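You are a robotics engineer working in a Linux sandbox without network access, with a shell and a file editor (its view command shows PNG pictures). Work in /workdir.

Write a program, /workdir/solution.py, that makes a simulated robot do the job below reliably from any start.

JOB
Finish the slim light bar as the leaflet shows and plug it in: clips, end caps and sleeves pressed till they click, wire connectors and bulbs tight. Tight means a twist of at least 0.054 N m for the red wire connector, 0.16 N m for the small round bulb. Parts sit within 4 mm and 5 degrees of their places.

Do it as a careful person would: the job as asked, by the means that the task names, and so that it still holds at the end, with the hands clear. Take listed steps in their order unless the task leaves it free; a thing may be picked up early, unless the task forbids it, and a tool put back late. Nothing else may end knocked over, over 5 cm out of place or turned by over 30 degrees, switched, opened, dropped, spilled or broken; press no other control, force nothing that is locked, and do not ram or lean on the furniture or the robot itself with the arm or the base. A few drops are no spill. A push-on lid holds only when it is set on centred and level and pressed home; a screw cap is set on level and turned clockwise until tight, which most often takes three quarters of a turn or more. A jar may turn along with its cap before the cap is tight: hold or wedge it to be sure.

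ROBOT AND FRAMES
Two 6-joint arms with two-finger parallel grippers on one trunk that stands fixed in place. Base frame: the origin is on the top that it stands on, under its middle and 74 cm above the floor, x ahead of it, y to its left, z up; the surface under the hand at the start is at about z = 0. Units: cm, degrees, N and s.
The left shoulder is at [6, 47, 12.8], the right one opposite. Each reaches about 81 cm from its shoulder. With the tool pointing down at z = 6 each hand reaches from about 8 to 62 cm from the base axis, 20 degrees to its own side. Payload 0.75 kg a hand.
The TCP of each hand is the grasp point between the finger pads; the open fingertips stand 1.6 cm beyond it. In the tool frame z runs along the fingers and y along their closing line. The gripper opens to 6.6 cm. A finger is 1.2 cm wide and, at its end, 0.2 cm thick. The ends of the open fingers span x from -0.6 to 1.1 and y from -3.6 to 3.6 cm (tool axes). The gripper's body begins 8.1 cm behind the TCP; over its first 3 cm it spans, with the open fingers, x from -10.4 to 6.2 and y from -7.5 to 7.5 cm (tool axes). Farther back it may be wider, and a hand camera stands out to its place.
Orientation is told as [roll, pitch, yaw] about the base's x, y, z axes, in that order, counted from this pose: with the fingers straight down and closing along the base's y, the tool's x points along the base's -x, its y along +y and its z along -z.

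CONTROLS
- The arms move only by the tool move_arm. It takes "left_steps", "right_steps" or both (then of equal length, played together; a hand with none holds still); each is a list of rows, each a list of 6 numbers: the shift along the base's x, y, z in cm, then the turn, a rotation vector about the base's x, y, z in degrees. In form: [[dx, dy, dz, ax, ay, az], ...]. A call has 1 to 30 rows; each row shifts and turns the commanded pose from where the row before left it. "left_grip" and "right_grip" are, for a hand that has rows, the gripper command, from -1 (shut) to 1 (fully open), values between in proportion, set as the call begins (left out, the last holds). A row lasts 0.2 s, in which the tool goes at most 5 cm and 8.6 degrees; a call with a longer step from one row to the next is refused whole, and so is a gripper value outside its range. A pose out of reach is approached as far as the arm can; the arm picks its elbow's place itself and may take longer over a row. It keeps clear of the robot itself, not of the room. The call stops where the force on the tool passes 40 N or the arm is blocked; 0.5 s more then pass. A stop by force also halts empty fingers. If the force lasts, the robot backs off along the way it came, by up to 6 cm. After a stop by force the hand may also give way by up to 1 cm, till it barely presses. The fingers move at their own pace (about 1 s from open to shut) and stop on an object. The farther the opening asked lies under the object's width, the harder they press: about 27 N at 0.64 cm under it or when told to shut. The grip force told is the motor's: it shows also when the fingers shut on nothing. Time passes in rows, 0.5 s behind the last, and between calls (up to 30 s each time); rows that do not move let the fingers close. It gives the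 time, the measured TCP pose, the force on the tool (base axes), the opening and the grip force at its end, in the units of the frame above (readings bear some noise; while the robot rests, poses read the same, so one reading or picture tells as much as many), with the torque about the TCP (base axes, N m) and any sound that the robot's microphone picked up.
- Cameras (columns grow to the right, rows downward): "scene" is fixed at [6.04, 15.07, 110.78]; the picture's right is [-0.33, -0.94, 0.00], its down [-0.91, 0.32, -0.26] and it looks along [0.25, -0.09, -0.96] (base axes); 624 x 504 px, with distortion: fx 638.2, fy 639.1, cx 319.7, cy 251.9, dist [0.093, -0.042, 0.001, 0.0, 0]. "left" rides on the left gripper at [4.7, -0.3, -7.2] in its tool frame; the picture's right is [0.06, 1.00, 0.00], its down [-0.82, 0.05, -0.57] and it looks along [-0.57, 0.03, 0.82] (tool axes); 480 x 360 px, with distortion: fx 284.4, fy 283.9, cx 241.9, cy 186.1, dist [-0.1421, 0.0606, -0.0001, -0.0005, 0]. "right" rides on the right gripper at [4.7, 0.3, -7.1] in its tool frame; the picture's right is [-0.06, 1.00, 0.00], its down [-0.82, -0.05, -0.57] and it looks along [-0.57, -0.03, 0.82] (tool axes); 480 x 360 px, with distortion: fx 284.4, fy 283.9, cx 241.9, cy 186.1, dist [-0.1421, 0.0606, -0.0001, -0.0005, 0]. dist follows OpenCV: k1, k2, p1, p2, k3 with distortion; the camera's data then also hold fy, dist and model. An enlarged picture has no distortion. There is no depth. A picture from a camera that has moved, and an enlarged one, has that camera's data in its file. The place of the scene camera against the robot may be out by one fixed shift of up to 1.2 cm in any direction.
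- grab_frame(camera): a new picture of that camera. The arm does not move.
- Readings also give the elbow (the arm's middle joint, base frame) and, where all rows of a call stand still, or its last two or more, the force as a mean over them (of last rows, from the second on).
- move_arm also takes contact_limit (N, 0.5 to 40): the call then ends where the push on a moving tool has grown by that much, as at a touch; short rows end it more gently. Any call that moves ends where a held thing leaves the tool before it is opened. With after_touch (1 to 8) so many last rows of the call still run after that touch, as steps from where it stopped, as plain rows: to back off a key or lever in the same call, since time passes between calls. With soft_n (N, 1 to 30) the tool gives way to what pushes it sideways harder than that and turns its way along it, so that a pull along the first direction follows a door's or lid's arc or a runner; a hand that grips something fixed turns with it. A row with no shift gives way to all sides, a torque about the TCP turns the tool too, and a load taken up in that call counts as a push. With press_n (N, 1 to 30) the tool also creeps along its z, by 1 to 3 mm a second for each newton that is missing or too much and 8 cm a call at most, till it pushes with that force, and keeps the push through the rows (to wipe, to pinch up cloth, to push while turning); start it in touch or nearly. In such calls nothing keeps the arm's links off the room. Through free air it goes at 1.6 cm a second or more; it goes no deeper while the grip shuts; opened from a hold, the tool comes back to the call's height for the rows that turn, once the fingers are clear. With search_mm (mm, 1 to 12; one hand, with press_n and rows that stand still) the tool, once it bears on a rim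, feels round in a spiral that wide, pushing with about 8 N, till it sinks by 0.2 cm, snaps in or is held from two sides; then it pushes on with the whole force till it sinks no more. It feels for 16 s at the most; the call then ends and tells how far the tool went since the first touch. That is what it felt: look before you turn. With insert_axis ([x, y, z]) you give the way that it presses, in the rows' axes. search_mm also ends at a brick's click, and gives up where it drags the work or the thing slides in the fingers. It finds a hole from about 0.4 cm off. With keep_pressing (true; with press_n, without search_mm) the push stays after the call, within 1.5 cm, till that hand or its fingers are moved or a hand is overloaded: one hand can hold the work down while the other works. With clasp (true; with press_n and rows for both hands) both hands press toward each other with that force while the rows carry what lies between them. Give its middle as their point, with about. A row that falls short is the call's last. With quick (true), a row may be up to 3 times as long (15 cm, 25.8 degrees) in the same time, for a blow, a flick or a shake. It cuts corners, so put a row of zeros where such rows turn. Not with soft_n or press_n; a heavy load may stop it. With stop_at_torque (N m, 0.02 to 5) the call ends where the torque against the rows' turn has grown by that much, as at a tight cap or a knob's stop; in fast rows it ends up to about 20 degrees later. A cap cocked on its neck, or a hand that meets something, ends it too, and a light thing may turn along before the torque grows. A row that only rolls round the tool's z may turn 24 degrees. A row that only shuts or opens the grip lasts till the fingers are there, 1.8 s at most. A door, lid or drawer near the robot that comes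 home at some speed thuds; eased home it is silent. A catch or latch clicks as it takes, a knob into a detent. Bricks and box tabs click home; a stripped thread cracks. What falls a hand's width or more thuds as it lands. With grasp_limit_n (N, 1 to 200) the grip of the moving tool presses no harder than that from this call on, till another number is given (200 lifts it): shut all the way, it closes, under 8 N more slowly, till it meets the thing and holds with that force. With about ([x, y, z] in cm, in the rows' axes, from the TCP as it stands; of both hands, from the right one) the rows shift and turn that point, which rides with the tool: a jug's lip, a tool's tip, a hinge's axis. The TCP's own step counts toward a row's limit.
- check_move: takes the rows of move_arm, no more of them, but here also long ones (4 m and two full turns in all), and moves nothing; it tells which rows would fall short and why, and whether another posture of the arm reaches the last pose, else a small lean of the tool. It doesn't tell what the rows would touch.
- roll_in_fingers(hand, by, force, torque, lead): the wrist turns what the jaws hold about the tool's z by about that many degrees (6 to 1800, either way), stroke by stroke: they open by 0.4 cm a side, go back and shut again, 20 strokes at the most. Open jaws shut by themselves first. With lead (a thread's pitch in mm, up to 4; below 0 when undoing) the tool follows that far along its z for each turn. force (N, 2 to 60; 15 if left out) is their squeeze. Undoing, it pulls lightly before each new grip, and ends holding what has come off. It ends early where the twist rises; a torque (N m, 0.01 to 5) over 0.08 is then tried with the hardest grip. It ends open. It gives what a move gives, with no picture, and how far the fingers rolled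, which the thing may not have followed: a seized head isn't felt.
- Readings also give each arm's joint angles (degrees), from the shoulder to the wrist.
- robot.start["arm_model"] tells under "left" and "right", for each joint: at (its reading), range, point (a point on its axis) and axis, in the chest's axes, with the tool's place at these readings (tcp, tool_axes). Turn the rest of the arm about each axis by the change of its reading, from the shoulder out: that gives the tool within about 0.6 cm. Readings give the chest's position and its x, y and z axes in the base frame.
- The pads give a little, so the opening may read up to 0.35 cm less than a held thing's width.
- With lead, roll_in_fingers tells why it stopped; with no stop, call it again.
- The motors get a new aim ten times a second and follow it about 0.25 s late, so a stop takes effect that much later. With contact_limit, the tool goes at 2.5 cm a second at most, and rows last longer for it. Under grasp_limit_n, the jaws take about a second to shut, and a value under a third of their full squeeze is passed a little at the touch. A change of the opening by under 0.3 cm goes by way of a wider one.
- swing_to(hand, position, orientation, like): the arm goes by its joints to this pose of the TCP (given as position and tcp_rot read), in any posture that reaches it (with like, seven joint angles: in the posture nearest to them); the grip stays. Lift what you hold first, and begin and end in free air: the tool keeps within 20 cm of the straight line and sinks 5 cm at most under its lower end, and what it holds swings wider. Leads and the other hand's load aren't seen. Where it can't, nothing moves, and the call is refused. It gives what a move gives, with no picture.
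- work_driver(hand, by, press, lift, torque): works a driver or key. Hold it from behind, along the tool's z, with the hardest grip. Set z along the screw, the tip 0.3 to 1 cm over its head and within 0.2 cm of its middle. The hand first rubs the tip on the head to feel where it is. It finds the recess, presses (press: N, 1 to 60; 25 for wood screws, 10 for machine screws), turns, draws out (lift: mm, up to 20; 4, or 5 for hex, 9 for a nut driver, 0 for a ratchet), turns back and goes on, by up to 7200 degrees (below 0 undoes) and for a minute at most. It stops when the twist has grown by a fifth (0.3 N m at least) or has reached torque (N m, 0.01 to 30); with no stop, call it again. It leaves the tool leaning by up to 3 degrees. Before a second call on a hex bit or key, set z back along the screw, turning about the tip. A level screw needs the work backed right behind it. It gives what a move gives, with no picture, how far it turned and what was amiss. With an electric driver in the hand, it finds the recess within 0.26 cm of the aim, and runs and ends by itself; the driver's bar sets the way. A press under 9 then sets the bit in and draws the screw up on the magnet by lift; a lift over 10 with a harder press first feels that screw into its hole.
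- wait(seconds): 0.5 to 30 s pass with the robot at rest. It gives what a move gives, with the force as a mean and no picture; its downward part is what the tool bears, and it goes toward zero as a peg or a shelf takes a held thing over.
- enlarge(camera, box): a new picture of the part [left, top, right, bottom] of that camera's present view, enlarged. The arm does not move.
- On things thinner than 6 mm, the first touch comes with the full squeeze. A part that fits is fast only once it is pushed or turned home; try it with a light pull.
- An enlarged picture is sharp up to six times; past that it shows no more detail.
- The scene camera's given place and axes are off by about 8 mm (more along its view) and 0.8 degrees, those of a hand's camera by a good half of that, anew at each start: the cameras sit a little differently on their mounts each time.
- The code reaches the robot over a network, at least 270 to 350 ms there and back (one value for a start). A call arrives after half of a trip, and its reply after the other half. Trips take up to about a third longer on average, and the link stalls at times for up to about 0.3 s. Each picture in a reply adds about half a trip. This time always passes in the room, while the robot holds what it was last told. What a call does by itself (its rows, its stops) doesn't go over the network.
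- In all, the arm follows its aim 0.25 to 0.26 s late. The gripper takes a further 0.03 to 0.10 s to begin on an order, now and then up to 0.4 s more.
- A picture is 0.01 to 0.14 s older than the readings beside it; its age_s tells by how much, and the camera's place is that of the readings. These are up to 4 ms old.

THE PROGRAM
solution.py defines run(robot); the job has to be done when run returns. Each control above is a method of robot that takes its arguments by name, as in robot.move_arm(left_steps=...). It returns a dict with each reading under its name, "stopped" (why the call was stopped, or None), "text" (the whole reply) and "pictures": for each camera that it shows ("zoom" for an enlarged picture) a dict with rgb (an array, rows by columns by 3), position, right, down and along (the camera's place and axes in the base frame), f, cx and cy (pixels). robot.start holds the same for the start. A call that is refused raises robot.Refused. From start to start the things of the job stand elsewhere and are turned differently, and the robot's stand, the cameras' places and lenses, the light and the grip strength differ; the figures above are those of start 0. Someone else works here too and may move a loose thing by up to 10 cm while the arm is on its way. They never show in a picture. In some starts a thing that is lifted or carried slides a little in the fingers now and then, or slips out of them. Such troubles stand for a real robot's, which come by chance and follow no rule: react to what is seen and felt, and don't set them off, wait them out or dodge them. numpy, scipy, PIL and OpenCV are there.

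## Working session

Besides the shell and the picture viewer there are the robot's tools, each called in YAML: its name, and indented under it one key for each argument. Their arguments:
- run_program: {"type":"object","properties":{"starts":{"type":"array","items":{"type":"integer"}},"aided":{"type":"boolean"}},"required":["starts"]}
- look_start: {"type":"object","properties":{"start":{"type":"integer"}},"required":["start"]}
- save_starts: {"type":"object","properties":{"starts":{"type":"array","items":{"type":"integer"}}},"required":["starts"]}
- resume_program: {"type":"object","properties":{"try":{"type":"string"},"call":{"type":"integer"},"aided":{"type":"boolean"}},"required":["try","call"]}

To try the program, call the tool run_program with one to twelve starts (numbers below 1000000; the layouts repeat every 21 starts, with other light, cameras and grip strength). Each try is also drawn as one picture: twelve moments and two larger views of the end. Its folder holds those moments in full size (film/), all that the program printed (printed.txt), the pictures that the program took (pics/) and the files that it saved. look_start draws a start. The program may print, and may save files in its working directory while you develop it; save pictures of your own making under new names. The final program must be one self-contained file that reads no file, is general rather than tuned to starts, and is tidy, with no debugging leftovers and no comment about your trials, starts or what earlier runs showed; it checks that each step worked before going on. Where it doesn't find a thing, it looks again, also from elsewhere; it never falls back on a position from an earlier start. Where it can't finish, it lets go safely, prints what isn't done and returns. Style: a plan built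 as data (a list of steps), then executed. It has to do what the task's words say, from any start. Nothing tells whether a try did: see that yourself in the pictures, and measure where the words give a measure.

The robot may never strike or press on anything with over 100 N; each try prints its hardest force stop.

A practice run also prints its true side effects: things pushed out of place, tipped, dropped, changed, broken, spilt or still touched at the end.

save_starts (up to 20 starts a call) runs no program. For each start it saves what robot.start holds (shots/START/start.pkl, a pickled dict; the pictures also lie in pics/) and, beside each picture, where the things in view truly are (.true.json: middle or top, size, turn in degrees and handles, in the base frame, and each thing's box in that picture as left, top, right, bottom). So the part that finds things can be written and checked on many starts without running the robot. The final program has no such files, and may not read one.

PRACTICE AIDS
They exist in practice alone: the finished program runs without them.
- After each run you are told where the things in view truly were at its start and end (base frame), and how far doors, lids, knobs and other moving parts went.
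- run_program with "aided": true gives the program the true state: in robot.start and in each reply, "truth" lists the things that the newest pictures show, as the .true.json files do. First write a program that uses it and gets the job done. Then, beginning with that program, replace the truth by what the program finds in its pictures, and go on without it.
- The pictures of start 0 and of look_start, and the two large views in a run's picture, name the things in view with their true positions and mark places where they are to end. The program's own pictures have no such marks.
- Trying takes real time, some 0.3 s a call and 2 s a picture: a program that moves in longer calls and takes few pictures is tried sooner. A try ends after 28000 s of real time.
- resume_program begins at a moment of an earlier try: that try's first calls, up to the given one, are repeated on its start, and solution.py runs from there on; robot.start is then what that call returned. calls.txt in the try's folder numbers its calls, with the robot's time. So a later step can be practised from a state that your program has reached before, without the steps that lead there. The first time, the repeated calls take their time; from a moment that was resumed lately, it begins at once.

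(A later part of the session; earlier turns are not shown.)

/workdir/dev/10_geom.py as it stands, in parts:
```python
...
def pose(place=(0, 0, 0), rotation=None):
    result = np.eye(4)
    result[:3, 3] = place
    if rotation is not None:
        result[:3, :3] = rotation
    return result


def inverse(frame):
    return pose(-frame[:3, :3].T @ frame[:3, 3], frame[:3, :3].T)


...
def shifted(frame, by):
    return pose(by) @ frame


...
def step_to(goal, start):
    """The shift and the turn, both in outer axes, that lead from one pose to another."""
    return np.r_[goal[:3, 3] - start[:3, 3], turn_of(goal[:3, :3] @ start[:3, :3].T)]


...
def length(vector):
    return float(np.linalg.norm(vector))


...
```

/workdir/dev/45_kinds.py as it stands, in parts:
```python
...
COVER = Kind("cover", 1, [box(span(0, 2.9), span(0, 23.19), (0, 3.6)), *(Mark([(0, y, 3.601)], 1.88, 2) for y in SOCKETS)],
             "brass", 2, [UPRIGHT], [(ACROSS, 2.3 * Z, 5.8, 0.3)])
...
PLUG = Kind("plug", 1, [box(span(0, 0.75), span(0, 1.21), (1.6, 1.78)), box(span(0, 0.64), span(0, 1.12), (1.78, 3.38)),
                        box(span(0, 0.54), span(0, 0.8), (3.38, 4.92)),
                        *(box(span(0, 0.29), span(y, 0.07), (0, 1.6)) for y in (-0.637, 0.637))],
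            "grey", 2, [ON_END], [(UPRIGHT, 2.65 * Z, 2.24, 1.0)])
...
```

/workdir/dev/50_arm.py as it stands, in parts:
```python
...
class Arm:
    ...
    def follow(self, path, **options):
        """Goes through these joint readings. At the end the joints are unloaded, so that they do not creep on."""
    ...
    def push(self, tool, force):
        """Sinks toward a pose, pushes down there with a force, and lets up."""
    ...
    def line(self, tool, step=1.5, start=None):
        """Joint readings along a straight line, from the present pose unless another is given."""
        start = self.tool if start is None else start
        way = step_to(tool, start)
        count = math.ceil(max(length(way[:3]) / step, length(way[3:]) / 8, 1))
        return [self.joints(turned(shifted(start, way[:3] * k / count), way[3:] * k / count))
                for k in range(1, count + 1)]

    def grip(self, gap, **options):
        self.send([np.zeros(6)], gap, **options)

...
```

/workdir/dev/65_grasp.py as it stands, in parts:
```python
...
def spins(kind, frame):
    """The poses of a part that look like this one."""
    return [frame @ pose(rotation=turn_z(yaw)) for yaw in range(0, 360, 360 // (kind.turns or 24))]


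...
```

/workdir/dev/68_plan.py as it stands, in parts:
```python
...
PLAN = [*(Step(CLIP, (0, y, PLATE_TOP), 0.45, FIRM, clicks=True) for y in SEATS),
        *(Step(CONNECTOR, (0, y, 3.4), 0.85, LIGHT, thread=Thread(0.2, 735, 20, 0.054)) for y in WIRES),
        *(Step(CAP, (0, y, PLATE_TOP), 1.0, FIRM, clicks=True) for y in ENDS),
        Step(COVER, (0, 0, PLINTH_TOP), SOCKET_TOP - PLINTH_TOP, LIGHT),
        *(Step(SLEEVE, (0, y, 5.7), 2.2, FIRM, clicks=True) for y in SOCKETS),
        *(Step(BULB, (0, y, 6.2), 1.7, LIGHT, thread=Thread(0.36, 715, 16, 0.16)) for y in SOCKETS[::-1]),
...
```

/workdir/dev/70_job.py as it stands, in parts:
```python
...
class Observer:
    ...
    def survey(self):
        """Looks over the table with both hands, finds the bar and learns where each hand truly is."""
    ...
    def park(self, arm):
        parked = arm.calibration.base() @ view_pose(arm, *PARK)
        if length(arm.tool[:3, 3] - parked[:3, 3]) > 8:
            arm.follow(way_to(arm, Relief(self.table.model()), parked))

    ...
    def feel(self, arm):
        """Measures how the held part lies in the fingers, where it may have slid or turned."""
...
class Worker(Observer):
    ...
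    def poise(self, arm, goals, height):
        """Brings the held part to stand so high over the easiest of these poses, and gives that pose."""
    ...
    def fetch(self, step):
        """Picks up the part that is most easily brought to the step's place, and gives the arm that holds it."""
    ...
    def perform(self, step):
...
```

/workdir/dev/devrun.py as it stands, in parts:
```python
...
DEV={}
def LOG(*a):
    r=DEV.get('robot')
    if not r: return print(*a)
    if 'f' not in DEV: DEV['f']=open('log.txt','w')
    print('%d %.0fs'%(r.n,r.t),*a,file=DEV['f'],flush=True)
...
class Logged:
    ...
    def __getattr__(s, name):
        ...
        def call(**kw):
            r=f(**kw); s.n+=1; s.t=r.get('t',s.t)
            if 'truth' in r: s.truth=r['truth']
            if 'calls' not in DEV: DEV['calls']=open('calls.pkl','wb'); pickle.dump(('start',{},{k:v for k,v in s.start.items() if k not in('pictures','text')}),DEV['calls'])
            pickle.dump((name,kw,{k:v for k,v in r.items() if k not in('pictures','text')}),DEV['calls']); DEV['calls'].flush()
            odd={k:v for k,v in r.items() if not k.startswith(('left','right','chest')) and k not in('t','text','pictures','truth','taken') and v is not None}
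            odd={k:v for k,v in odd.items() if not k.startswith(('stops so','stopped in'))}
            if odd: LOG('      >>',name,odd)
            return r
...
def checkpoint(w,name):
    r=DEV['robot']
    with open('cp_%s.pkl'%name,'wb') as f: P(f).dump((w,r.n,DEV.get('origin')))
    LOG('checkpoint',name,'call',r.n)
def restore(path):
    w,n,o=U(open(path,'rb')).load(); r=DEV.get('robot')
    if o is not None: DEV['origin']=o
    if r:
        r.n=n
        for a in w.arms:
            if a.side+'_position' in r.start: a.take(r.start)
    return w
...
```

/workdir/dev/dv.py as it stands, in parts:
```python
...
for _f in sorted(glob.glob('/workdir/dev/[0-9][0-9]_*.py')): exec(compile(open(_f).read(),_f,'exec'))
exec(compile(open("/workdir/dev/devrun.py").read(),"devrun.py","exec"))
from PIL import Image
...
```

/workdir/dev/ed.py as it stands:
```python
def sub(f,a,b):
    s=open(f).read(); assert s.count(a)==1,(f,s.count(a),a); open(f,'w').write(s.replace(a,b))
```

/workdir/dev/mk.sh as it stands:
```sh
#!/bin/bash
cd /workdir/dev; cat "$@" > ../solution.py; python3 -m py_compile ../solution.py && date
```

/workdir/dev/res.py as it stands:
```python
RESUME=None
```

```bash
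cd /workdir/dev; cat 70_job.py
```

```text
# ---------------------------------------------------------------- looking and getting about

BAR = placed(BOARD + FRAME + CHANNEL)
VIEWS = [(44, 32, 34, 60), (40, 32, 30, 30), (40, 24, 34, 0), (36, 20, 34, -135), (36, 20, 30, -165), (32, 24, 34, -180)]
PARK = (20, 45, 24, 0)


def view_pose(arm, x, y, z, yaw):
    """A pose with the fingers down, in the robot's base; mirrored for the right arm."""
    return pose((x, arm.sign * y, z), turn_z(arm.sign * yaw) @ DOWN)


class Observer:
    """Keeps track of the bar, the hands and the parts."""

    def __init__(self, robot):
        self.arms = [Arm(robot, side) for side in ("left", "right")]
        self.table = None
        self.random = np.random.default_rng(0)

    def swing(self, arm, view):
        arm.follow(eased(arm.q, arm.linkage.joints(view_pose(arm, *view)), arm.linkage))

    def survey(self):
        """Looks over the table with both hands, finds the bar and learns where each hand truly is."""
        sets = {}
        self.swing(self.arms[0], PARK)
        for arm in self.arms[::-1]:
            sets[arm] = []
            for view in VIEWS:
                self.swing(arm, view)
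                sets[arm].append(arm.look())
            if arm is self.arms[1]:
                self.swing(arm, PARK)
        pictures = [picture for own in sets.values() for picture in own]
        base = inverse(rough_bar(pictures))
        for arm, own in sets.items():
            self.calibrate(arm, own, base)
        self.table = Table(self.arms[0].calibration.base(), [arm.linkage.shoulder for arm in self.arms])
        self.table.find_leaflet(pictures)
        self.table.find_clutter(pictures)
        for kind in KINDS:
            self.table.find(kind, pictures)
        LOG("survey", PARTS(self))
        for kind in KINDS:
            self.seek(kind)

    def calibrate(self, arm, pictures, base):
        known = arm.calibration = Calibration(arm.linkage, arm.told_mount, base)
        known.learn(None, fit_model([(picture, known.mount()) for picture in pictures], finger_outline(arm.gap),
                                    np.eye(4), known.doubt(None)))
        for picture in pictures:
            picture.screens = moved(fingers(arm.gap), inverse(known.mount()))
        for picture in sorted(pictures, key=lambda p: -Outline(p, BAR, inverse(known.camera(p.q))).weights.sum()):
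            fit = fit_model([(picture, known.camera(picture.q))], BAR, np.eye(4), known.doubt(picture.q))
            LOG("   bar %.2f/%.0f/%.1f" % (fit.quality, fit.support, fit.strain))
            if fit.quality > 0.5 and fit.support > 40 and (fit.strain < 2.5 or len(known.records) < 3):
                known.learn(picture.q, fit)
        if len(known.records) < 3:
            raise Trouble("the bar was not found")
        for picture in pictures:
            picture.camera = known.camera(picture.q)
        arm.tints = surface_tints(pictures)
        for picture in pictures:
            picture.tints = arm.tints

    def observe(self, arm):
        """A picture. What it shows of the bar goes into the calibration and sets the camera's pose."""
        picture = arm.look()
        known, things, sights = arm.calibration, self.table.things(), [(picture, picture.camera)]
        fit = fit_model(sights, BAR, np.eye(4), known.doubt(arm.q, (0.08, 0.2)), things, count=0)
        if fit.quality < 0.6:
            wide = fit_model(sights, BAR, np.eye(4), known.doubt(arm.q, (0.3, 0.5)), things, count=2)
            LOG("   bar narrow %.2f wide %.2f" % (fit.quality, wide.quality))
            fit = wide if wide.quality > fit.quality + 0.1 else fit
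        LOG("   bar %.2f/%.0f/%.1f" % (fit.quality, fit.support, fit.strain),
            step_to(inverse(fit.frame) @ arm.tool, arm.tool))
        SHOW("bar", picture, BAR, inverse(picture.camera) @ fit.frame, things)
        if fit.quality > 0.45 and fit.support > 40:
            known.anchor(arm.q, fit)
            picture.camera = known.camera(arm.q)
        return picture

    def park(self, arm):
        parked = arm.calibration.base() @ view_pose(arm, *PARK)
        if length(arm.tool[:3, 3] - parked[:3, 3]) > 8:
            arm.follow(way_to(arm, Relief(self.table.model()), parked))

    def travel(self, arm, goal, gap=None):
        for other in self.arms:
            other.calibration.local = np.eye(4)
            if other is not arm:
                self.park(other)
        arm.follow(way_to(arm, Relief(self.table.model()), goal), gap=gap)

    def sight(self, arm, part):
        """Finds a loose part anew in a close picture."""
        picture = self.observe(arm)
        seen = self.table.judge(part.kind, [picture], self.table.model([part])[1:], part.frame)
        LOG("   sight %.2f" % seen.trust, step_to(seen.frame, part.frame), TRUTH(self, part, seen.frame))
        SHOW("sight", picture, part.kind.model, inverse(picture.camera) @ seen.frame)
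        if seen.trust < 0.3:
            part.state = "lost"
            raise Trouble(f"the {part.kind.name} is not where it was")
        part.frame, part.trust = seen.frame, seen.trust

    def feel(self, arm):
        """Measures how the held part lies in the fingers, where it may have slid or turned."""
        picture, kind, mount = self.observe(arm), arm.part.kind, arm.calibration.mount()
        picture.screens = moved(fingers(arm.gap), inverse(mount))
        around = moved(self.table.model(), inverse(arm.tool))

        def fitted(guess, spread, count):
            return fit_model([(picture, mount)], kind.model, guess, adjoint(inverse(guess)) @ np.diag(spread),
                             around, count=count)
        slight = (0.12, 0.04, 0.12, 1, 2, 1)
        fit = fitted(arm.hold, slight, 0)
        if fit.quality < arm.clearness - 0.07:
            wide = fitted(arm.hold, (0.5, 0.05, 0.5, 2, 10, 2), 3)
            LOG("   feel narrow %.2f wide %.2f" % (fit.quality, wide.quality), step_to(wide.frame, arm.hold))
            if wide.quality > fit.quality + 0.1:
                fit = fitted(wide.frame, slight, 0)
        LOG("   feel %.2f/%.0f/%.1f" % (fit.quality, fit.support, fit.strain), step_to(fit.frame, arm.hold),
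            TRUTH(self, arm.part, arm.tool @ fit.frame))
        SHOW("feel", picture, kind.model, inverse(mount) @ fit.frame, moved(around, inverse(fit.frame)))
        if fit.extent > 15:  # else it is hidden, and taken to lie as before
            if fit.quality < 0.3:
                raise Trouble(f"the {kind.name} is not seen in the fingers")
            arm.hold, arm.clearness = fit.frame, fit.quality

    def look_around(self, place):
        """Pictures of a place from a few sides."""
        relief, pictures = Relief(self.table.model()), []
        views = [(arm, pose(place, turn_z(yaw) @ turn_y(lean) @ DOWN) @ pose((3.6, 0, -18)))
                 for arm in self.arms for yaw in range(0, 360, 30) for lean in (-30, -15, 0, 15, 30)]
        costs = [effort(arm, relief, shifted(tool, -3 * Z), Arm.OPEN, 4) for arm, tool in views]
        arm = views[np.argmin(costs)][0]
        for index in np.argsort(costs):
            eye = (views[index][1] @ arm.calibration.mount())[:3, 3]
            if (views[index][0] is arm and costs[index] < 20 and len(pictures) < 3
                    and all(length(eye - picture.camera[:3, 3]) > 8 for picture in pictures)):
                self.travel(arm, views[index][1], Arm.OPEN)
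                pictures.append(self.observe(arm))
        return pictures

    def look_over(self):
        """New pictures of the whole table, each time from other places."""
        pictures = []
        for arm, view in product(self.arms, VIEWS):
            view = view + self.random.uniform((-10, -4, -6, -4), (0, 12, -2, 12))
            self.travel(arm, arm.calibration.base() @ view_pose(arm, *view), Arm.OPEN)
            pictures.append(self.observe(arm))
        return pictures

    def seek(self, kind):
        """Looks for the missing or doubtful parts of a kind: around where they last were, then everywhere."""
        table = self.table
        lost = table.of(kind, "lost") + [part for part in table.of(kind, "loose") if part.trust < 0.48]
        table.parts = [part for part in table.parts if part not in lost]
        for part in lost:
            pictures = self.look_around(part.middle * (1, 1, 0))
            seen = table.judge(kind, pictures, table.model()[1:], part.frame)
            LOG("seek there", seen.middle, seen.trust)
            if seen.trust > 0.55:
                table.parts.append(seen)
            else:
                table.find(kind, pictures)
                LOG("seek near", [(p.middle, round(p.trust, 2)) for p in table.last])
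        if table.missing(kind):
            table.find(kind, self.look_over())
            LOG("seek all", [(p.middle, round(p.trust, 2)) for p in table.last])


# ---------------------------------------------------------------- handling the parts

class Worker(Observer):
    def stations(self, relief):
        """Clear, level spots between the arms, the best first."""
        table = self.table
        spots = carry(table.base, list(product(np.arange(11, 32, 1.5), np.arange(-12, 13, 1.5), [0])))
        spots[:, 2] = table.floors.height(spots)
        level = np.all([table.floors.height(spots + 2.2 * turn_z(a)[:, 0]) == spots[:, 2] for a in range(0, 360, 45)], 0)
        room = sum(relief.height(spots, margin) <= spots[:, 2] + 1 for margin in (3, 4, 5, 6.5, 8))
        cost = np.linalg.norm(spots - carry(table.base, (21, 0, 0)), axis=1) / 5 - room
        return [spots[i] for i in np.argsort(cost) if level[i] and room[i]]

    def route(self, part, step):
        """The first carry toward a part's place. Where that pays, the part is put down on the way: turned, or stood up."""
        kind, relief = part.kind, Relief(self.table.model([part]))
        start = Stop(relief, spins(kind, part.frame))
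        onward = [(Stop(relief, spins(kind, pose(step.place)), step.entry + 1), None)]
        best = best_carry(self.arms, kind, start, onward)
        spots = self.stations(relief)[:1] if kind not in (COVER, PLUG) else []
        upright = [kind.resting(*spot, yaw) for spot in spots for yaw in range(0, 180, 30 if kind.turns else 180)]
        if kind is PLUG:  # its cord keeps it beside the outlet
            spots = [(-11, y, BOARD_TOP) for y in (-26, -21)]
        rest = np.argmax([abs(turn(rest)[2] @ part.frame[2, :3]) for rest in kind.rests])
        as_it_lies = [kind.resting(*spot, yaw, rest) for spot in spots for yaw in range(0, 360, 30)]
        near = [frame for frame in as_it_lies if angle_between(frame[:3, 2], part.frame[:3, 2]) < 65]
        for frames, enough in ((upright, 8), (near, 25), (as_it_lies, 55)):
            if best.cost > enough:
                stops = [Stop(relief, spins(kind, frame)) for frame in frames]
                carries = [best_carry(self.arms, kind, stop, onward, best.cost) for stop in stops]
                onward += [(stop, after) for stop, after in zip(stops, carries) if after.arm]
                best = best_carry(self.arms, kind, start, onward)
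        return best

    def pick(self, arm, part, grasp, slack=0.45):
        """Lifts a loose part, which may turn out narrower than the grasp by the slack."""
        arm.shunned.append(part.frame @ grasp.frame)  # till this has worked
        self.travel(arm, within_reach(arm, backed(part.frame @ grasp.frame, 8)), Arm.OPEN)
        self.sight(arm, part)
        top = carry(part.frame, part.kind.points)[:, 2].max()
        tool = part.frame @ grasp.frame
        above = (top + 0.9 - carry(tool, FINGER[:4])[:, 2].min()) / -tool[2, 2]
        arm.follow(arm.line(backed(tool, above)))
        self.sight(arm, part)
        tool = part.frame @ grasp.frame
        part.state = "lost"  # till the fingers have it
        arm.follow(arm.line(backed(tool, above - 0.5), 0.2), gap=grasp.opening)
        arm.follow(arm.line(tool, 0.5))
        arm.grip(0, grasp_limit_n=200)
        LOG("   gripped", arm.gap, arm.reply[arm.side + "_grasp_force"], step_to(arm.tool, tool))
        if not -slack < arm.gap - grasp.width < 0.25:
            raise Trouble(f"the fingers missed the {part.kind.name}")
        hold = inverse(arm.tool) @ part.frame
        arm.part, arm.hold, arm.clearness = part, shifted(hold, -carry(hold, part.kind.middle)[1] * Y), 1
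        part.state, arm.taken = "held", arm.tool
        arm.follow(arm.line(shifted(arm.tool, 3 * Z)))

    def draw_out(self, part):
        """Takes a part that no proper grasp reaches as if it were round, and leaves it on a clear spot."""
        relief, points = Relief(self.table.model([part])), carry(part.frame, part.kind.points) - part.middle
        width = min(2 * np.linalg.norm(points[:, :2], axis=1).max(), 5.8)
        lump = replace(part.kind, turns=0, grips=[(UPRIGHT, 0.3 * Z, width, 0.9)])
        ends = [(Stop(relief, spins(lump, pose(spot - points[:, 2].min() * Z))), None) for spot in self.stations(relief)[:1]]
        plan = best_carry(self.arms, lump, Stop(relief, spins(lump, pose(part.middle))), ends)
        LOG("draw out", ROUTE(plan))
        if not plan.arm or part.kind in (COVER, PLUG):
            raise Trouble(f"no way was found to bring the {part.kind.name} to its place")
        arm, end = plan.arm, plan.end @ plan.grasp.frame
        self.pick(arm, part, Grasp(inverse(part.frame) @ plan.start @ plan.grasp.frame, width), width - 0.8)
        self.travel(arm, shifted(end, 2.5 * Z))
        self.observe(arm)
        arm.follow(arm.line(shifted(end, 0.1 * Z), 0.5))
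        self.release(arm, "lost")

    def poise(self, arm, goals, height):
        """Brings the held part to stand so high over the easiest of these poses, and gives that pose."""
        cost, goal = Stop(Relief(self.table.model()), goals, height + 0.5).easiest(arm, Grasp(inverse(arm.hold), arm.gap))
        LOG("poise", round(cost, 1), six_of(goal))
        if cost == math.inf:
            raise Trouble(f"the {arm.part.kind.name} lies badly in the fingers")
        self.travel(arm, shifted(goal, (height + 2) * Z) @ inverse(arm.hold))
        for extra in (0.8, 0):
            self.feel(arm)
            arm.follow(arm.line(shifted(goal, (height + extra) * Z) @ inverse(arm.hold), 0.5))
        self.feel(arm)
        return goal

    def release(self, arm, state):
        part = arm.part
        part.frame, part.state, arm.part = arm.held, state, None
        self.let_go(arm)

    def let_go(self, arm):
        arm.grip(min(arm.gap + 1.2, Arm.OPEN))
        arm.follow(arm.line(backed(arm.tool, 4)))

    def put_down(self, arm, goals):
        part, goal = arm.part, self.poise(arm, goals, 0.5)
        arm.push(shifted(goal, -0.1 * Z) @ inverse(arm.hold), 1)
        LOG("   put down", step_to(arm.held, goal), TRUTH(self, part, arm.held))
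        self.release(arm, "loose")
        part.frame[2, 3] = goal[2, 3]

    def fetch(self, step):
        """Picks up the part that is most easily brought to the step's place, and gives the arm that holds it."""
        kind = step.kind
        for _ in range(4):
            self.seek(kind)
            routes = {part: self.route(part, step) for part in self.table.of(kind, "loose")}
            if not routes:
                raise Trouble(f"no {kind.name} was found")
            part = min(routes, key=lambda part: (length((part.middle - step.place)[:2]) > kind.radius + 1, routes[part].cost))
            first = routes[part]
            LOG("route", kind.name, part.middle, ROUTE(first))
            if not first.arm:
                self.draw_out(part)
                continue
            part.frame = first.start
            self.pick(first.arm, part, first.grasp)
            self.feel(first.arm)
            first.arm.shunned.pop()
            if not first.after:
                return first.arm
            self.put_down(first.arm, spins(kind, first.end))
        raise Trouble(f"the {kind.name} could not be brought to its place")

    def press_home(self, arm, step, goal):
        """Sinks the part bit by bit and pushes harder only when it stalls. Tells whether it got home."""
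        level, arm.sounds = 0, []
        for _ in range(20):
            before = arm.held[2, 3] - goal[2, 3]
            stride = np.clip(before, 0.15, 0.9 if before > 2.5 else 0.55)
            arm.push(shifted(goal, (before - stride) * Z) @ inverse(arm.hold), step.pushes[level])
            LOG("push", step.pushes[level], step_to(arm.held, goal), arm.force, arm.clicked)
            if step.clicks and arm.clicked:
                return True
            if False in arm.sounds and not step.clicks:
                raise Trouble(f"the {step.kind.name} has pushed a latch open")
            self.feel(arm)
            miss = step_to(arm.held, goal)
            LOG("felt", miss)
            if length(miss[:2]) > 0.7 or length(miss[3:5]) > 8:
                return False
            if miss[2] < 0.05 * step.pushes[level] and not step.clicks:
                return True
            if before - miss[2] < 0.15 or miss[2] < 0.15:
                level += 1
                on_rim = miss[2] > max(step.entry - 0.25, 0.35)
                if level == len(step.pushes) or on_rim and step.pushes[level] > 9:
                    return False
        return False

    def confirm(self, arm, goal):
        """Pushes on past the click and opens the fingers; again and harder if the latch lets go at that."""
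        for force in (9, 14, 18):
            arm.grip(0)
            arm.push(shifted(goal, -0.15 * Z) @ inverse(arm.hold), force)
            LOG("confirm", force, step_to(arm.held, goal), arm.gap, arm.sounds, TRUTH(self, arm.part, arm.held))
            arm.grip(min(arm.gap + 1.2, Arm.OPEN))
            if arm.clicked:
                return
        raise Trouble(f"the {arm.part.kind.name} does not stay latched")

    def press_on(self, part):
        """Presses a fitted part with the shut fingertips. Tells whether it clicked."""
        tips = Grasp(pose(part.kind.points[:, 2].max() * Z, DOWN) @ pose((-PAD_X, 0, -FINGER[0, 2])), 0)
        stop = Stop(Relief(self.table.model([part])), [turned(part.frame, yaw * Z) for yaw in range(0, 360, 30)])
        arm = min(self.arms, key=lambda arm: stop.easiest(arm, tips)[0])
        tool = stop.easiest(arm, tips)[1] @ tips.frame
        self.travel(arm, backed(tool, 3), 0)
        for height in (1.2, 0.4):
            self.observe(arm)
            arm.follow(arm.line(backed(tool, height), 0.5))
        arm.sounds = []
        arm.push(backed(tool, -0.1), 9)
        LOG("press on", step_to(arm.tool, tool), arm.sounds)
        self.let_go(arm)
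        return arm.clicked

    def insert(self, arm, step):
        for _ in range(3):
            goal = self.poise(arm, spins(step.kind, pose(step.place)), step.entry + 0.3)
            LOG("poised", step_to(arm.held, goal), arm.q)
            if self.press_home(arm, step, goal):
                part = arm.part
                if step.clicks:
                    self.confirm(arm, goal)
                self.release(arm, "fitted")
                part.frame = goal
                return part
            arm.follow(arm.line(shifted(goal, (step.entry + 1.5) * Z) @ inverse(arm.hold), 0.5))
            self.feel(arm)
        raise Trouble(f"the {step.kind.name} did not go home")

    def gauge(self, arm, part, step):
        """How far a threaded part has sunk below its place. If it is not seen there, it is lost."""
        picture, start = self.observe(arm), pose(step.place)
        fit = fit_model([(picture, picture.camera)], part.kind.model, shifted(start, -step.thread.pitch * Z),
                        np.diag([0.03, 0.03, 0.4, 0.5, 0.5, 0.01]), self.table.model([part]), count=1)
        LOG("   gauge %.2f/%.0f/%.1f" % (fit.quality, fit.support, fit.strain), step_to(fit.frame, start), TRUTH(self, part, fit.frame))
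        SHOW("gauge", picture, part.kind.model, inverse(picture.camera) @ fit.frame)
        if fit.quality < 0.3:
            part.state = "lost"
            raise Trouble(f"the {part.kind.name} is not at its place")
        return start[2, 3] - fit.frame[2, 3]

    def tighten(self, part, step, fresh):
        """Screws a part down: a fresh one in long strokes, then in nudges till it bears the twist asked for."""
        thread, (_, touch, width, depth) = step.thread, step.kind.grips[0]
        opening = min(width + 1, Arm.OPEN)

        def grasp_pose(arm, angle):
            tool = pose(step.place + touch + (depth - thread.pitch * np.clip(angle / 360, 0, 2)) * Z, DOWN)
            return turned(tool, Z * (arm.joints(tool)[5] + Arm.STROKE))
        arm = min(self.arms, key=lambda arm: max(65 - arm.joints(grasp_pose(arm, 0))[2], 0)
                  + length(arm.tool[:3, 3] - step.place) / 20)
        self.travel(arm, backed(grasp_pose(arm, 0), 4.5), opening)
        sunk = self.gauge(arm, part, step)
        angle, run = (0, thread.run) if fresh else (360 * sunk / thread.pitch, 0)
        arm.follow(arm.line(backed(grasp_pose(arm, angle), 2.8), 0.5))
        self.observe(arm)
        twists = [0, 0]
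        for stroke in range(7):
            if stroke:
                arm.grip(opening)
                arm.roll(grasp_pose(arm, angle), -Arm.STROKE, quick=True)
            arm.follow(arm.line(grasp_pose(arm, angle), 0.5))
            arm.grip(0, grasp_limit_n=thread.squeeze)
            LOG("grip", arm.gap, arm.reply[arm.side + "_grasp_force"], step_to(arm.tool, grasp_pose(arm, angle))[:3], TRUTH(self, part, part.frame))
            firm = arm.gap
            if abs(firm - width) > 0.4:
                break
            while arm.q[5] < Arm.STROKE - 12 and arm.gap > firm - 0.17:
                by = min(max(run - angle, 12), Arm.STROKE - arm.q[5])
                angle += by
                arm.roll(grasp_pose(arm, angle), arm.q[5] + by, 7 if angle < 360 else 3)
                twists.append(arm.twist() - Arm.FRICTION if angle > run - 1 else 0)
                LOG("   twist", round(angle), round(arm.twist(), 3), arm.gap, step_to(arm.tool, grasp_pose(arm, angle))[:3], TRUTH(self, part, part.frame))
                if np.mean(twists[-3:]) > thread.torque and angle > run + 20:
                    self.let_go(arm)
                    if self.gauge(arm, part, step) < thread.pitch:
                        raise Trouble(f"the {step.kind.name} jammed before it was down")
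                    part.frame = pose(np.subtract(step.place, 2 * thread.pitch * Z))
                    return
        raise Trouble(f"the {step.kind.name} did not get tight")

    def put_back(self, arm):
        """Lays the held part down where it was taken, also if it cannot be made out in the fingers."""
        try:
            self.put_down(arm, [arm.part.frame])
        except Trouble:
            if arm.gap > 0.5:
                self.travel(arm, shifted(arm.taken, 3 * Z))
                arm.follow(arm.line(shifted(arm.taken, 0.4 * Z), 0.5))
                self.release(arm, "lost")

    def recover(self):
        """Frees the hands after a mishap."""
        for arm in self.arms:
            with suppress(Trouble):
                if arm.part:
                    arm.grip(0)
                    if arm.gap > 0.5:
                        self.put_back(arm)
            with suppress(Trouble):
                if arm.part:
                    self.release(arm, "lost")
                elif arm.tool[2, 3] < 16:
                    self.let_go(arm)

    def perform(self, step):
        part = None
        for arm in self.arms:
            arm.shunned, arm.sounds = [], []
        for tries_left in range(5, -1, -1):
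            try:
                if step.kind is COVER and any(False in arm.sounds for arm in self.arms):
                    for cap in self.table.of(CAP, "fitted"):
                        self.press_on(cap)
                    for arm in self.arms:
                        arm.sounds = []
                fresh = not part or part.state != "fitted"
                if fresh:
                    part = self.insert(self.fetch(step), step)
                if step.thread:
                    self.tighten(part, step, fresh)
                return
            except Trouble as trouble:
                LOG("TROUBLE", trouble)
                self.recover()
                if not tries_left:
                    raise
```

```bash
cd /workdir/dev; cat > full.py <<'EOF'
def run(robot, resume=None):
    robot=Logged(robot); t0=time.time(); done=0
    if RESUME: w=restore('/workdir/runs/%s/cp_%d.pkl'%RESUME[:2]); done=RESUME[1]
    else: w=Worker(robot); w.survey()
    for k,step in list(enumerate(PLAN))[done:RESUME[2] if RESUME else 99]:
        checkpoint(w,str(k)); LOG('STEP',k,step.kind.name,np.array(step.place),'real %.0f'%(time.time()-t0))
        DEV['limit']=time.time()+(1100 if step.kind in (COVER,PLUG) else 800)
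        try: w.perform(step)
        except (Trouble,TimeoutError) as e:
            print('not done',k,repr(e)); break
    DEV['limit']=1e18
    for arm in w.arms: w.park(arm)
    LOG('END real %.0f'%(time.time()-t0))
EOF
python3 - <<'EOF'
from ed import sub
sub('devrun.py',"            r=f(**kw); s.n+=1","            if time.time()>DEV.get('limit',1e18): raise TimeoutError()\n            r=f(**kw); s.n+=1")
EOF
cat t39.py t40.py; ls /workdir/runs/042_start7 /workdir/runs/042_start7/pics | head -50; cd /workdir/runs/041_start4; awk '$1>=273 && $1<=345' log.txt | grep -v -E "  bar |follow" | cut -c1-220
```

```text
exec(open('dv.py').read())
def calls(run):
    f=open(f'../runs/{run}/calls.pkl','rb'); out=[]
    while True:
        try: out.append(pickle.load(f))
        except EOFError: return out
if __name__=='__main__':
  for run in sys.argv[1:]:
    C=calls(run); last={}
    for i,(n,kw,r) in enumerate(C):
        for t in r.get('truth',[]):
            if 'plug' in t['name']: last[i]=(t['centre'],t['yaw'],t['tilt'])
    k=sorted(last)[-6:]; print(run,[(i,*last[i]) for i in k])
    t=[t for t in C[k[-1]][2]['truth'] if 'plug' in t['name']][0]
  print(t)
exec(open('dv.py').read())
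out,F=pickle.load(open('../runs/042_start7/plug.pkl','rb'))
def zooms():
    P=[]
    for z,cam,told,t in out:
        p=Picture(z); p.camera=cam@inverse(told)@p.told; P.append(p)
    return P
if __name__=='__main__':
    P=zooms(); print(P[0].size,P[0].focus,six_of(F),out[0][3])
    ims=[overlay(p,[(PLUG.model,inverse(p.camera)@F,(0,255,0))] if len(sys.argv)>1 else [],scale=500/p.size[0],gamma=1.3) for p in P]
    sheet(ims,3)
/workdir/runs/042_start7:
calls.pkl
calls.txt
film
film.png
log.txt
ov
pics
plug.pkl
printed.txt
solution.py

/workdir/runs/042_start7/pics:
037_left.json
037_left.png
043_right.json
043_right.png
044_zoom.json
044_zoom.png
047_right.json
047_right.png
048_zoom.json
048_zoom.png
052_right.json
052_right.png
053_zoom.json
053_zoom.png
056_right.json
056_right.png
057_zoom.json
057_zoom.png
061_right.json
061_right.png
062_zoom.json
062_zoom.png
065_right.json
065_right.png
066_zoom.json
066_zoom.png
069_right.json
069_right.png
070_zoom.json
070_zoom.png
273 637s checkpoint 6 call 273
273 637s STEP 6 cover [0.   0.   2.09] real 484
273 637s route cover [-9.98 -0.02  2.71] R0(1)
275 641s    sight 0.89 [-0.03 -0.    0.01  0.2  -0.04 -0.01] true-est [ 0.01  0.03 -0.02] yaw -90.0/-0.0 tilt 0.0/0.1
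277 645s    sight 0.82 [-0.   -0.    0.   -0.05 -0.05  0.01] true-est [ 0.01  0.03 -0.02] yaw -90.0/-0.0 tilt 0.0/0.1
280 652s    gripped 5.76 32.5 [-0.02  0.2   0.08  0.24 -0.19 -0.04]
282 654s    feel narrow 0.84 wide 0.84 [-0.02  0.01  0.04  0.03 -0.37 -0.09]
282 654s    feel 0.84/146/0.4 [-0.02  0.01  0.03 -0.01 -0.36 -0.09] true-est [-0.02  0.03 -0.05] yaw -90.0/0.0 tilt 1.0/0.6
282 654s poise 0.3 [0.   0.   2.09 0.   0.   0.  ]
284 659s    feel 0.86/150/0.2 [ 0.    0.01  0.   -0.16 -0.02  0.01] true-est [ 0.06  0.03 -0.07] yaw -90.0/0.1 tilt 0.0/0.3
286 662s    feel 0.86/149/0.1 [ 0.01 -0.   -0.   -0.   -0.03  0.01] true-est [ 0.04  0.   -0.03] yaw -90.0/-0.2 tilt 0.0/0.2
288 665s    feel 0.88/153/0.2 [-0.    0.01  0.   -0.22  0.1   0.  ] true-est [ 0.01  0.02 -0.1 ] yaw -90.0/0.2 tilt 0.0/0.6
288 665s poised [-0.03 -0.02  5.51 -0.25  0.59  0.16] [ 57.01  42.86  47.43   0.28  89.64 -32.39]
289 668s push 0 [ 0.17 -0.02  4.5  -0.06 -0.12 -0.21] [ 0.7  0.2 -5.6] False
290 668s    feel 0.88/153/0.0 [-0.   -0.   -0.    0.03 -0.01 -0.01] true-est [ 0.03  0.01 -0.02] yaw -90.0/-0.1 tilt 1.0/0.1
290 668s felt [ 0.17 -0.01  4.53 -0.05 -0.12 -0.14]
291 672s push 0 [ 0.12  0.15  4.09  0.25 -0.32 -0.02] [ 9.8 17.3  2.4] False
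292 672s    feel 0.87/152/0.0 [-0.   -0.    0.    0.03 -0.01 -0.  ] true-est [-0.02  0.06 -0.07] yaw -90.0/-0.1 tilt 1.0/0.4
292 672s felt [ 0.13  0.15  4.08  0.25 -0.32 -0.07]
293 675s push 0 [ 0.14  0.23  3.69  0.45 -0.22 -0.16] [-5.4 -7.2 -5.8] False
294 675s    feel 0.87/151/0.1 [-0.01  0.   -0.   -0.02 -0.09  0.  ] true-est [-0.04 -0.01 -0.07] yaw -90.0/-0.1 tilt 1.0/0.5
294 675s felt [ 0.14  0.23  3.68  0.52 -0.15 -0.14]
295 678s push 0 [ 0.06  0.04  3.03  0.02 -0.14 -0.13] [-1.3 -1.1 -3.8] False
296 678s    feel 0.86/147/1.2 [-0.08  0.01  0.01 -0.17 -2.27  0.08] true-est [ 0.04  0.03 -0.03] yaw -90.0/-0.1 tilt 2.0/2.4
296 678s felt [ 0.06  0.15  3.04  2.37  0.03 -0.15]
297 682s push 0 [-0.03  0.15  2.65  0.47 -0.36 -0.26] [ -7.8 -12.1  -5.6] False
298 682s    feel 0.87/145/1.6 [-0.09 -0.    0.01  0.04 -2.92  0.01] true-est [0.02 0.08 0.  ] yaw -90.0/-0.3 tilt 3.0/3.4
298 682s felt [-0.01  0.23  2.61  3.36 -0.41 -0.28]
299 685s push 0 [ 0.06  0.08  2.52  0.46 -0.48 -0.12] [ -7.1 -11.5  -4.8] False
300 685s    feel 0.88/145/1.7 [-0.11  0.   -0.   -0.02 -3.15  0.  ] true-est [-0.06  0.01 -0.02] yaw -90.0/-0.0 tilt 4.0/3.7
300 685s felt [ 0.07  0.2   2.54  3.65 -0.5  -0.02]
301 688s push 0 [ 0.19  0.17  2.49  0.56 -0.57  0.03] [ 8.3 15.   6.4] False
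302 688s    feel 0.87/142/1.7 [-0.11  0.01 -0.01 -0.29 -3.11 -0.06] true-est [ 0.03  0.04 -0.05] yaw -90.0/0.1 tilt 4.0/3.7
302 688s felt [ 0.17  0.27  2.46  3.66 -0.25  0.07]
303 692s push 3 [ 0.23  0.19  2.47  0.47 -0.61 -0.14] [-1.7 -2.6 -2.8] False
304 692s    feel 0.85/138/1.7 [-0.12  0.01 -0.02 -0.18 -3.25  0.02] true-est [-0.    0.01 -0.06] yaw -90.0/-0.1 tilt 4.0/3.8
304 692s felt [ 0.21  0.31  2.47  3.74 -0.44 -0.12]
305 695s push 6 [-0.12 -0.12  1.26 -0.53  0.21  0.04] [ 4.3  8.  -7.1] False
306 695s    feel 0.88/123/1.3 [-0.06 -0.03  0.    0.65 -2.05  0.18] true-est [ 0.03  0.06 -0.02] yaw -90.0/0.1 tilt 2.0/1.6
306 695s felt [-0.11 -0.12  1.24  1.52 -0.49  0.1 ]
307 698s       >> move_arm {'heard': 'pop'}
307 698s push 6 [-0.12 -0.22  0.18  0.42 -0.48  0.4 ] [ 5.7 10.1 -8.4] False
307 698s TROUBLE the cover has pushed a latch open
308 699s poise 0.3 [-10.01  -0.03   0.92  -0.05   0.08  -0.02]
309 701s       >> move_arm {'stopped': 'stopped in row 4 (right hand): the force on the tool passed its limit at 40 N (the readings are from after the stop); the commanded pose is now the measured one', 'heard': 'pop'}
310 702s       >> move_arm {'stopped': 'stopped in row 4 (right hand): the force on the tool passed its limit at 40 N (the readings are from after the stop); the commanded pose is now the measured one'}
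311 705s       >> move_arm {'heard': 'snap'}
312 707s    short [-0.17 -2.5   4.91  0.35 -2.82  0.2 ]
319 726s       >> move_arm {'heard': 'snap'}
319 726s press on [-0.04 -0.07 -0.07 -0.14 -0.22  0.09] [True]
323 740s    short [-0.06 -4.04  9.02  0.19 -4.45 -0.27]
323 740s TROUBLE the arm did not get where it was sent
325 743s    short [ 0.05 -1.6   6.05 -0.04 -3.15 -0.14]
332 759s press on [ 0.09  0.04 -0.07 -0.05 -0.2  -0.08] []
333 760s       >> move_arm {'heard': 'pop'}
336 772s    short [-0.01 -3.8   8.31  0.31 -4.24 -0.28]
336 772s TROUBLE the arm did not get where it was sent
345 792s       >> move_arm {'heard': 'snap'}
345 792s press on [ 0.25 -0.1  -0.06 -0.37 -0.78 -0.04] [True]
```

```bash
cd /workdir/dev; cat > e21.py <<'EOF'
def run(robot):
    robot=Logged(robot); w=restore('/workdir/runs/041_start4/cp_6.pkl')
    step=replace(PLAN[6],entry=3.84)
    arm=w.fetch(step)
    LOG('force held',arm.force)
    for n in (8,5,3,2):
        arm.grip(0,grasp_limit_n=n); robot.wait(seconds=1)
        LOG('limit',n,arm.gap,arm.reply[arm.side+'_grasp_force']); z=arm.hold.copy(); w.feel(arm)
        if length(step_to(arm.hold,z)[:3])>0.1: break
    arm.grip(0,grasp_limit_n=200)
    goal=w.poise(arm,spins(COVER,pose(step.place)),step.entry+0.3)
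    for k in range(4):
        miss=step_to(arm.held,goal); LOG('miss',miss)
        if length(miss[:2])<0.08: break
        arm.follow(arm.line(shifted(goal,4.14*Z)@inverse(arm.hold),0.5)); w.feel(arm)
    checkpoint(w,'a')
    for z in (3.3,2.5,1.9):
        arm.push(shifted(goal,z*Z)@inverse(arm.hold),0); w.feel(arm); LOG('miss',step_to(arm.held,goal),arm.force)
    checkpoint(w,'b')
    arm.grip(0,grasp_limit_n=3)
    for y in (0.3,0.6,0.9,-0.3,-0.6,-0.9):
        t=arm.tool; t0=shifted(goal,(0,y,1.9))@inverse(arm.hold)
        arm.push(t0,0); LOG('side',y,step_to(arm.tool,t),arm.force,arm.sounds); w.feel(arm); LOG('miss',step_to(arm.held,goal))
EOF
./mk.sh [0-9]*.py devrun.py e21.py
```

```text
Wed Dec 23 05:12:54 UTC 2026
```

resume_program:
  try: "041_start4"
  call: 273
  aided: true

```text
start 4: the program ran to its end; ended at 725 s after 55 calls; force stops 0; side effects: vb cover is still touched; picture: runs/043_start4/film.png
truly, at the start (base frame, cm): brass cover middle [25.8, -1.5, 2.7], turned -90.0 degrees; yellow cord clip middle [16.2, 32.8, 1.0], turned -11.0 degrees; red wire connector middle [8.6, 14.9, 1.2], turned -116.0 degrees; black end cap middle [36.5, 44.4, 1.8], turned -88.0 degrees; yellow cord clip middle [33.6, 33.8, 1.9], turned -152.0 degrees; black end cap middle [52.0, -42.5, 1.8], turned -86.0 degrees; brass sleeve middle [47.8, -6.8, 2.0], turned -3.0 degrees; small round bulb middle [45.8, 25.6, 4.9], turned -90.0 degrees; brass sleeve middle [45.8, -15.2, 2.0], turned -90.0 degrees; small round bulb middle [60.9, 38.5, 4.0], turned 52.0 degrees; brass sleeve middle [45.8, -23.5, 2.0], turned -90.0 degrees; small round bulb middle [63.8, 23.1, 4.0], turned 41.0 degrees; brass sleeve middle [45.8, -31.8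, 2.0], turned -90.0 degrees; small round bulb middle [45.4, 13.7, 4.9], turned 159.0 degrees; light bar plug middle [23.6, -32.9, 1.7], turned 180.0 degrees; slim light bar middle [35.8, -5.9, 4.4], turned -90.0 degrees
truly, at the end (base frame, cm): brass cover middle [35.6, -1.7, 5.3], turned -90.0 degrees; black end cap middle [35.8, 22.6, 4.2], turned -92.0 degrees; yellow cord clip middle [35.8, -22.7, 3.3], turned -90.0 degrees; black end cap middle [35.8, -25.7, 4.1], turned -90.0 degrees; brass sleeve middle [47.8, -6.8, 2.0], turned -3.0 degrees; small round bulb middle [45.8, 25.6, 4.9], turned -90.0 degrees; brass sleeve middle [45.8, -15.2, 2.0], turned -90.0 degrees; small round bulb middle [60.9, 38.5, 4.0], turned 52.0 degrees; brass sleeve middle [45.8, -23.5, 2.0], turned -90.0 degrees; small round bulb middle [63.8, 23.1, 4.0], turned 41.0 degrees; brass sleeve middle [45.8, -31.8, 2.0], turned -90.0 degrees; small round bulb middle [45.4, 13.7, 4.9], turned 159.0 degrees; light bar plug middle [23.6, -32.9, 1.7], turned 180.0 degrees; light bar kit board middle [36.3, -3.5, 1.2], turned -90.0 degrees; slim light bar middle [35.8, -5.9, 4.4], turned -90.0 degrees; light bar leaflet middle [64.1, -5.8, 13.3], turned -91.0 degrees
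```

```bash
cd /workdir/runs/043_start4; grep -v -E "  bar " log.txt | cut -c1-200
```

```text
273 0s route cover [-9.98 -0.02  2.71] R0(1)
274 641s    follow [ 0.23 -0.25 -0.16 -0.17 -0.03 -0.43] [-2.8 -6.9 -4.8]
275 641s    sight 0.88 [-0.03  0.    0.01  0.19 -0.04 -0.01] true-est [ 0.01  0.02 -0.01] yaw -90.0/-0.0 tilt 0.0/0.1
276 645s    follow [-0.01  0.3   0.22  0.07 -0.17  0.2 ] [4.3 8.5 1.7]
277 645s    sight 0.83 [-0.01 -0.02  0.02 -0.12  0.   -0.  ] true-est [ 0.01  0.04 -0.03] yaw -90.0/-0.0 tilt 0.0/0.2
278 648s    follow [-0.05 -0.05 -0.    0.11 -0.05  0.08] [-0.5 -1.8 -2.1]
279 651s    follow [ 0.08  0.07 -0.05  0.01 -0.03 -0.17] [ 2.1  3.9 -1.1]
280 653s    gripped 5.77 33.0 [ 0.08  0.07 -0.1   0.01 -0.03 -0.17]
281 655s    follow [-0.11 -0.33 -0.57 -0.7   0.29  0.05] [ 3.   8.6 -4.1]
282 655s    feel narrow 0.84 wide 0.84 [-0.09  0.    0.03  0.17 -0.49 -0.01]
282 655s    feel 0.84/145/0.6 [-0.08  0.01  0.03  0.07 -0.48 -0.01] true-est [-0.03  0.06 -0.02] yaw -90.0/0.0 tilt 1.0/0.6
282 655s force held [ 3.   8.6 -4.1]
284 659s limit 8 5.81 7.4
285 659s    feel 0.84/145/0.1 [-0.   -0.    0.    0.07 -0.   -0.  ] true-est [-0.05  0.07  0.03] yaw -90.0/-0.0 tilt 1.0/0.6
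287 663s limit 5 5.81 7.5
288 663s    feel 0.84/145/0.1 [-0.   -0.    0.    0.06 -0.01  0.  ] true-est [ 0.04  0.07 -0.02] yaw -90.0/-0.0 tilt 1.0/0.5
290 666s limit 3 5.8 3.9
291 666s    feel 0.84/145/0.3 [ 0.01  0.    0.02 -0.05  0.34  0.15] true-est [-0.05  0.01 -0.04] yaw -90.0/-0.1 tilt 1.0/0.7
293 670s limit 2 5.8 3.7
294 670s    feel 0.84/145/0.0 [ 0.    0.    0.   -0.04  0.01  0.  ] true-est [-0.03  0.02 -0.07] yaw -90.0/-0.1 tilt 1.0/0.8
295 672s poise 0.2 [0.   0.   2.09 0.   0.   0.  ]
296 676s    follow [ 0.27  0.07  0.04  0.28 -0.05 -0.13] [12.4 18.5  2.5]
297 676s    feel 0.86/149/0.2 [ 0.02  0.   -0.01 -0.12 -0.1   0.06] true-est [ 0.06  0.04 -0.07] yaw -90.0/-0.2 tilt 0.0/0.3
298 679s    follow [-0.02  0.04 -0.32 -0.1   0.24 -0.02] [ 3.2  4.2 -5. ]
299 679s    feel 0.88/152/0.3 [-0.01  0.02  0.   -0.31  0.15 -0.04] true-est [-0.    0.05 -0.03] yaw -90.0/-0.0 tilt 1.0/0.7
300 682s    follow [-0.12  0.02 -0.18 -0.15  0.1   0.11] [ 5.7  8.6 -1.4]
301 682s    feel 0.87/151/0.1 [ 0.    0.    0.   -0.05 -0.02 -0.01] true-est [ 0.02 -0.   -0.07] yaw -90.0/0.1 tilt 0.0/0.2
301 682s miss [-0.13  0.1   3.98  0.05  0.19  0.11]
302 685s    follow [-0.1   0.1  -0.11  0.05  0.09 -0.19] [13.  21.2  0.8]
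303 685s    feel 0.88/151/0.2 [-0.    0.01 -0.   -0.17  0.    0.01] true-est [ 0.01 -0.01 -0.  ] yaw -90.0/-0.2 tilt 0.0/0.3
303 685s miss [-0.11  0.11  4.01  0.07  0.29 -0.18]
304 687s    follow [ 0.05 -0.01  0.24  0.17 -0.2   0.21] [-10.5 -16.8  -9.8]
305 687s    feel 0.88/153/0.1 [ 0.   0.  -0.  -0.1  0.  -0. ] true-est [ 0.01 -0.    0.  ] yaw -90.0/0.2 tilt 1.0/0.2
305 687s miss [ 0.09  0.01  4.41  0.17 -0.16  0.23]
306 690s    follow [ 0.02  0.1  -0.17 -0.13  0.24 -0.26] [ -8.5 -14.5  -8.7]
307 690s    feel 0.87/151/0.2 [-0.   -0.01  0.    0.2  -0.01 -0.01] true-est [-0.03 -0.01  0.01] yaw -90.0/-0.2 tilt 1.0/0.1
307 690s miss [ 0.03  0.11  4.   -0.05  0.04 -0.24]
308 693s    follow [-0.    0.01 -0.24 -0.15  0.14  0.16] [13.1 22.4  0.7]
309 693s    feel 0.87/150/0.4 [-0.01  0.01 -0.   -0.38  0.03  0.02] true-est [ 0.03 -0.03 -0.03] yaw -90.0/0.1 tilt 0.0/0.6
309 693s checkpoint a call 309
311 696s    feel 0.87/151/0.2 [ 0.02 -0.    0.    0.13 -0.03 -0.02] true-est [-0.03  0.04 -0.03] yaw -90.0/-0.2 tilt 1.0/0.3
311 696s miss [ 0.04 -0.14  3.34 -0.1  -0.27 -0.24] [ 0.8  0.9 -6.5]
312 699s       >> move_arm {'heard': 'pop'}
313 699s    feel 0.87/150/0.2 [-0.01  0.01 -0.   -0.15  0.03  0.01] true-est [ 0.04 -0.   -0.01] yaw -90.0/-0.1 tilt 1.0/0.3
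313 699s miss [-0.04  0.01  3.02  0.23  0.11 -0.09] [-10.7 -16.1  -8.5]
315 703s    feel 0.85/148/0.5 [-0.02  0.02 -0.   -0.49  0.08  0.  ] true-est [ 0.01  0.05 -0.03] yaw -90.0/-0.0 tilt 1.0/0.2
315 703s miss [ 0.08 -0.05  2.44  0.11  0.2  -0.01] [ 6.2  8.5 -1.3]
315 703s checkpoint b call 315
317 708s       >> move_arm {'heard': 'pop'}
317 708s side 0.3 [-0.04  0.14  0.04 -0.   -0.4  -0.11] [-10.4 -17.9  -7.7] [True, False, False]
318 708s    feel 0.83/144/0.2 [ 0.02  0.01  0.   -0.18  0.02 -0.08] true-est [-0.06 -0.03 -0.07] yaw -90.0/0.0 tilt 2.0/0.2
318 708s miss [ 0.06  0.14  2.48  0.23 -0.03  0.01]
319 711s side 0.6 [ 0.1   0.28  0.42  0.1  -0.5   0.08] [-11.3 -19.6  -6.5] [True, False, False]
320 711s    feel 0.87/150/0.4 [ 0.01 -0.02  0.01  0.36  0.06 -0.02] true-est [0.   0.01 0.03] yaw -90.0/0.1 tilt 2.0/0.9
320 711s miss [ 0.22  0.4   2.88  0.25 -0.9   0.06]
321 714s side 0.9 [ 0.04  0.16 -0.12 -0.2   0.4  -0.1 ] [ 1.5  0.3 -1.3] [True, False, False]
322 714s    feel 0.87/149/0.5 [-0.02 -0.    0.01  0.08 -0.83 -0.1 ] true-est [-0.02 -0.03 -0.03] yaw -90.0/0.1 tilt 2.0/1.0
322 714s miss [ 0.24  0.56  2.74  0.86 -0.58  0.12]
323 718s side -0.3 [-0.32 -0.76 -0.83 -0.5   0.51  0.24] [13.4 24.8 -0.9] [True, False, False]
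324 718s    feel 0.91/138/1.0 [-0.01 -0.03  0.06  0.72  0.54  0.21] true-est [0.01 0.03 0.01] yaw -90.0/0.2 tilt 1.0/0.9
324 718s miss [-0.08 -0.23  1.8  -0.13 -0.84  0.15]
325 721s side -0.6 [-0.02 -0.29  0.44  0.5   0.7   0.11] [ 7.5 13.3 -1.3] [True, False, False]
326 721s    feel 0.89/146/3.5 [-0.2  -0.01  0.32  0.17  1.09  0.13] true-est [ 0.02  0.05 -0.04] yaw -90.0/0.1 tilt 1.0/0.7
326 721s miss [-0.11 -0.27  1.95 -0.66 -0.35  0.14]
327 724s side -0.9 [ 0.01 -0.54 -0.04  1.    0.41  0.04] [-4.2 -3.4 -7.9] [True, False, False]
328 724s    feel narrow 0.66 wide 0.89 [-0.6   0.01  0.55 -0.17  0.18  0.07]
328 724s    feel 0.90/148/0.0 [-0.6   0.01  0.55 -0.19  0.18  0.07] true-est [-0.04  0.04  0.03] yaw -90.0/0.1 tilt 0.0/0.3
328 724s miss [-0.17 -0.24  1.38 -0.02  0.32  0.05]
```

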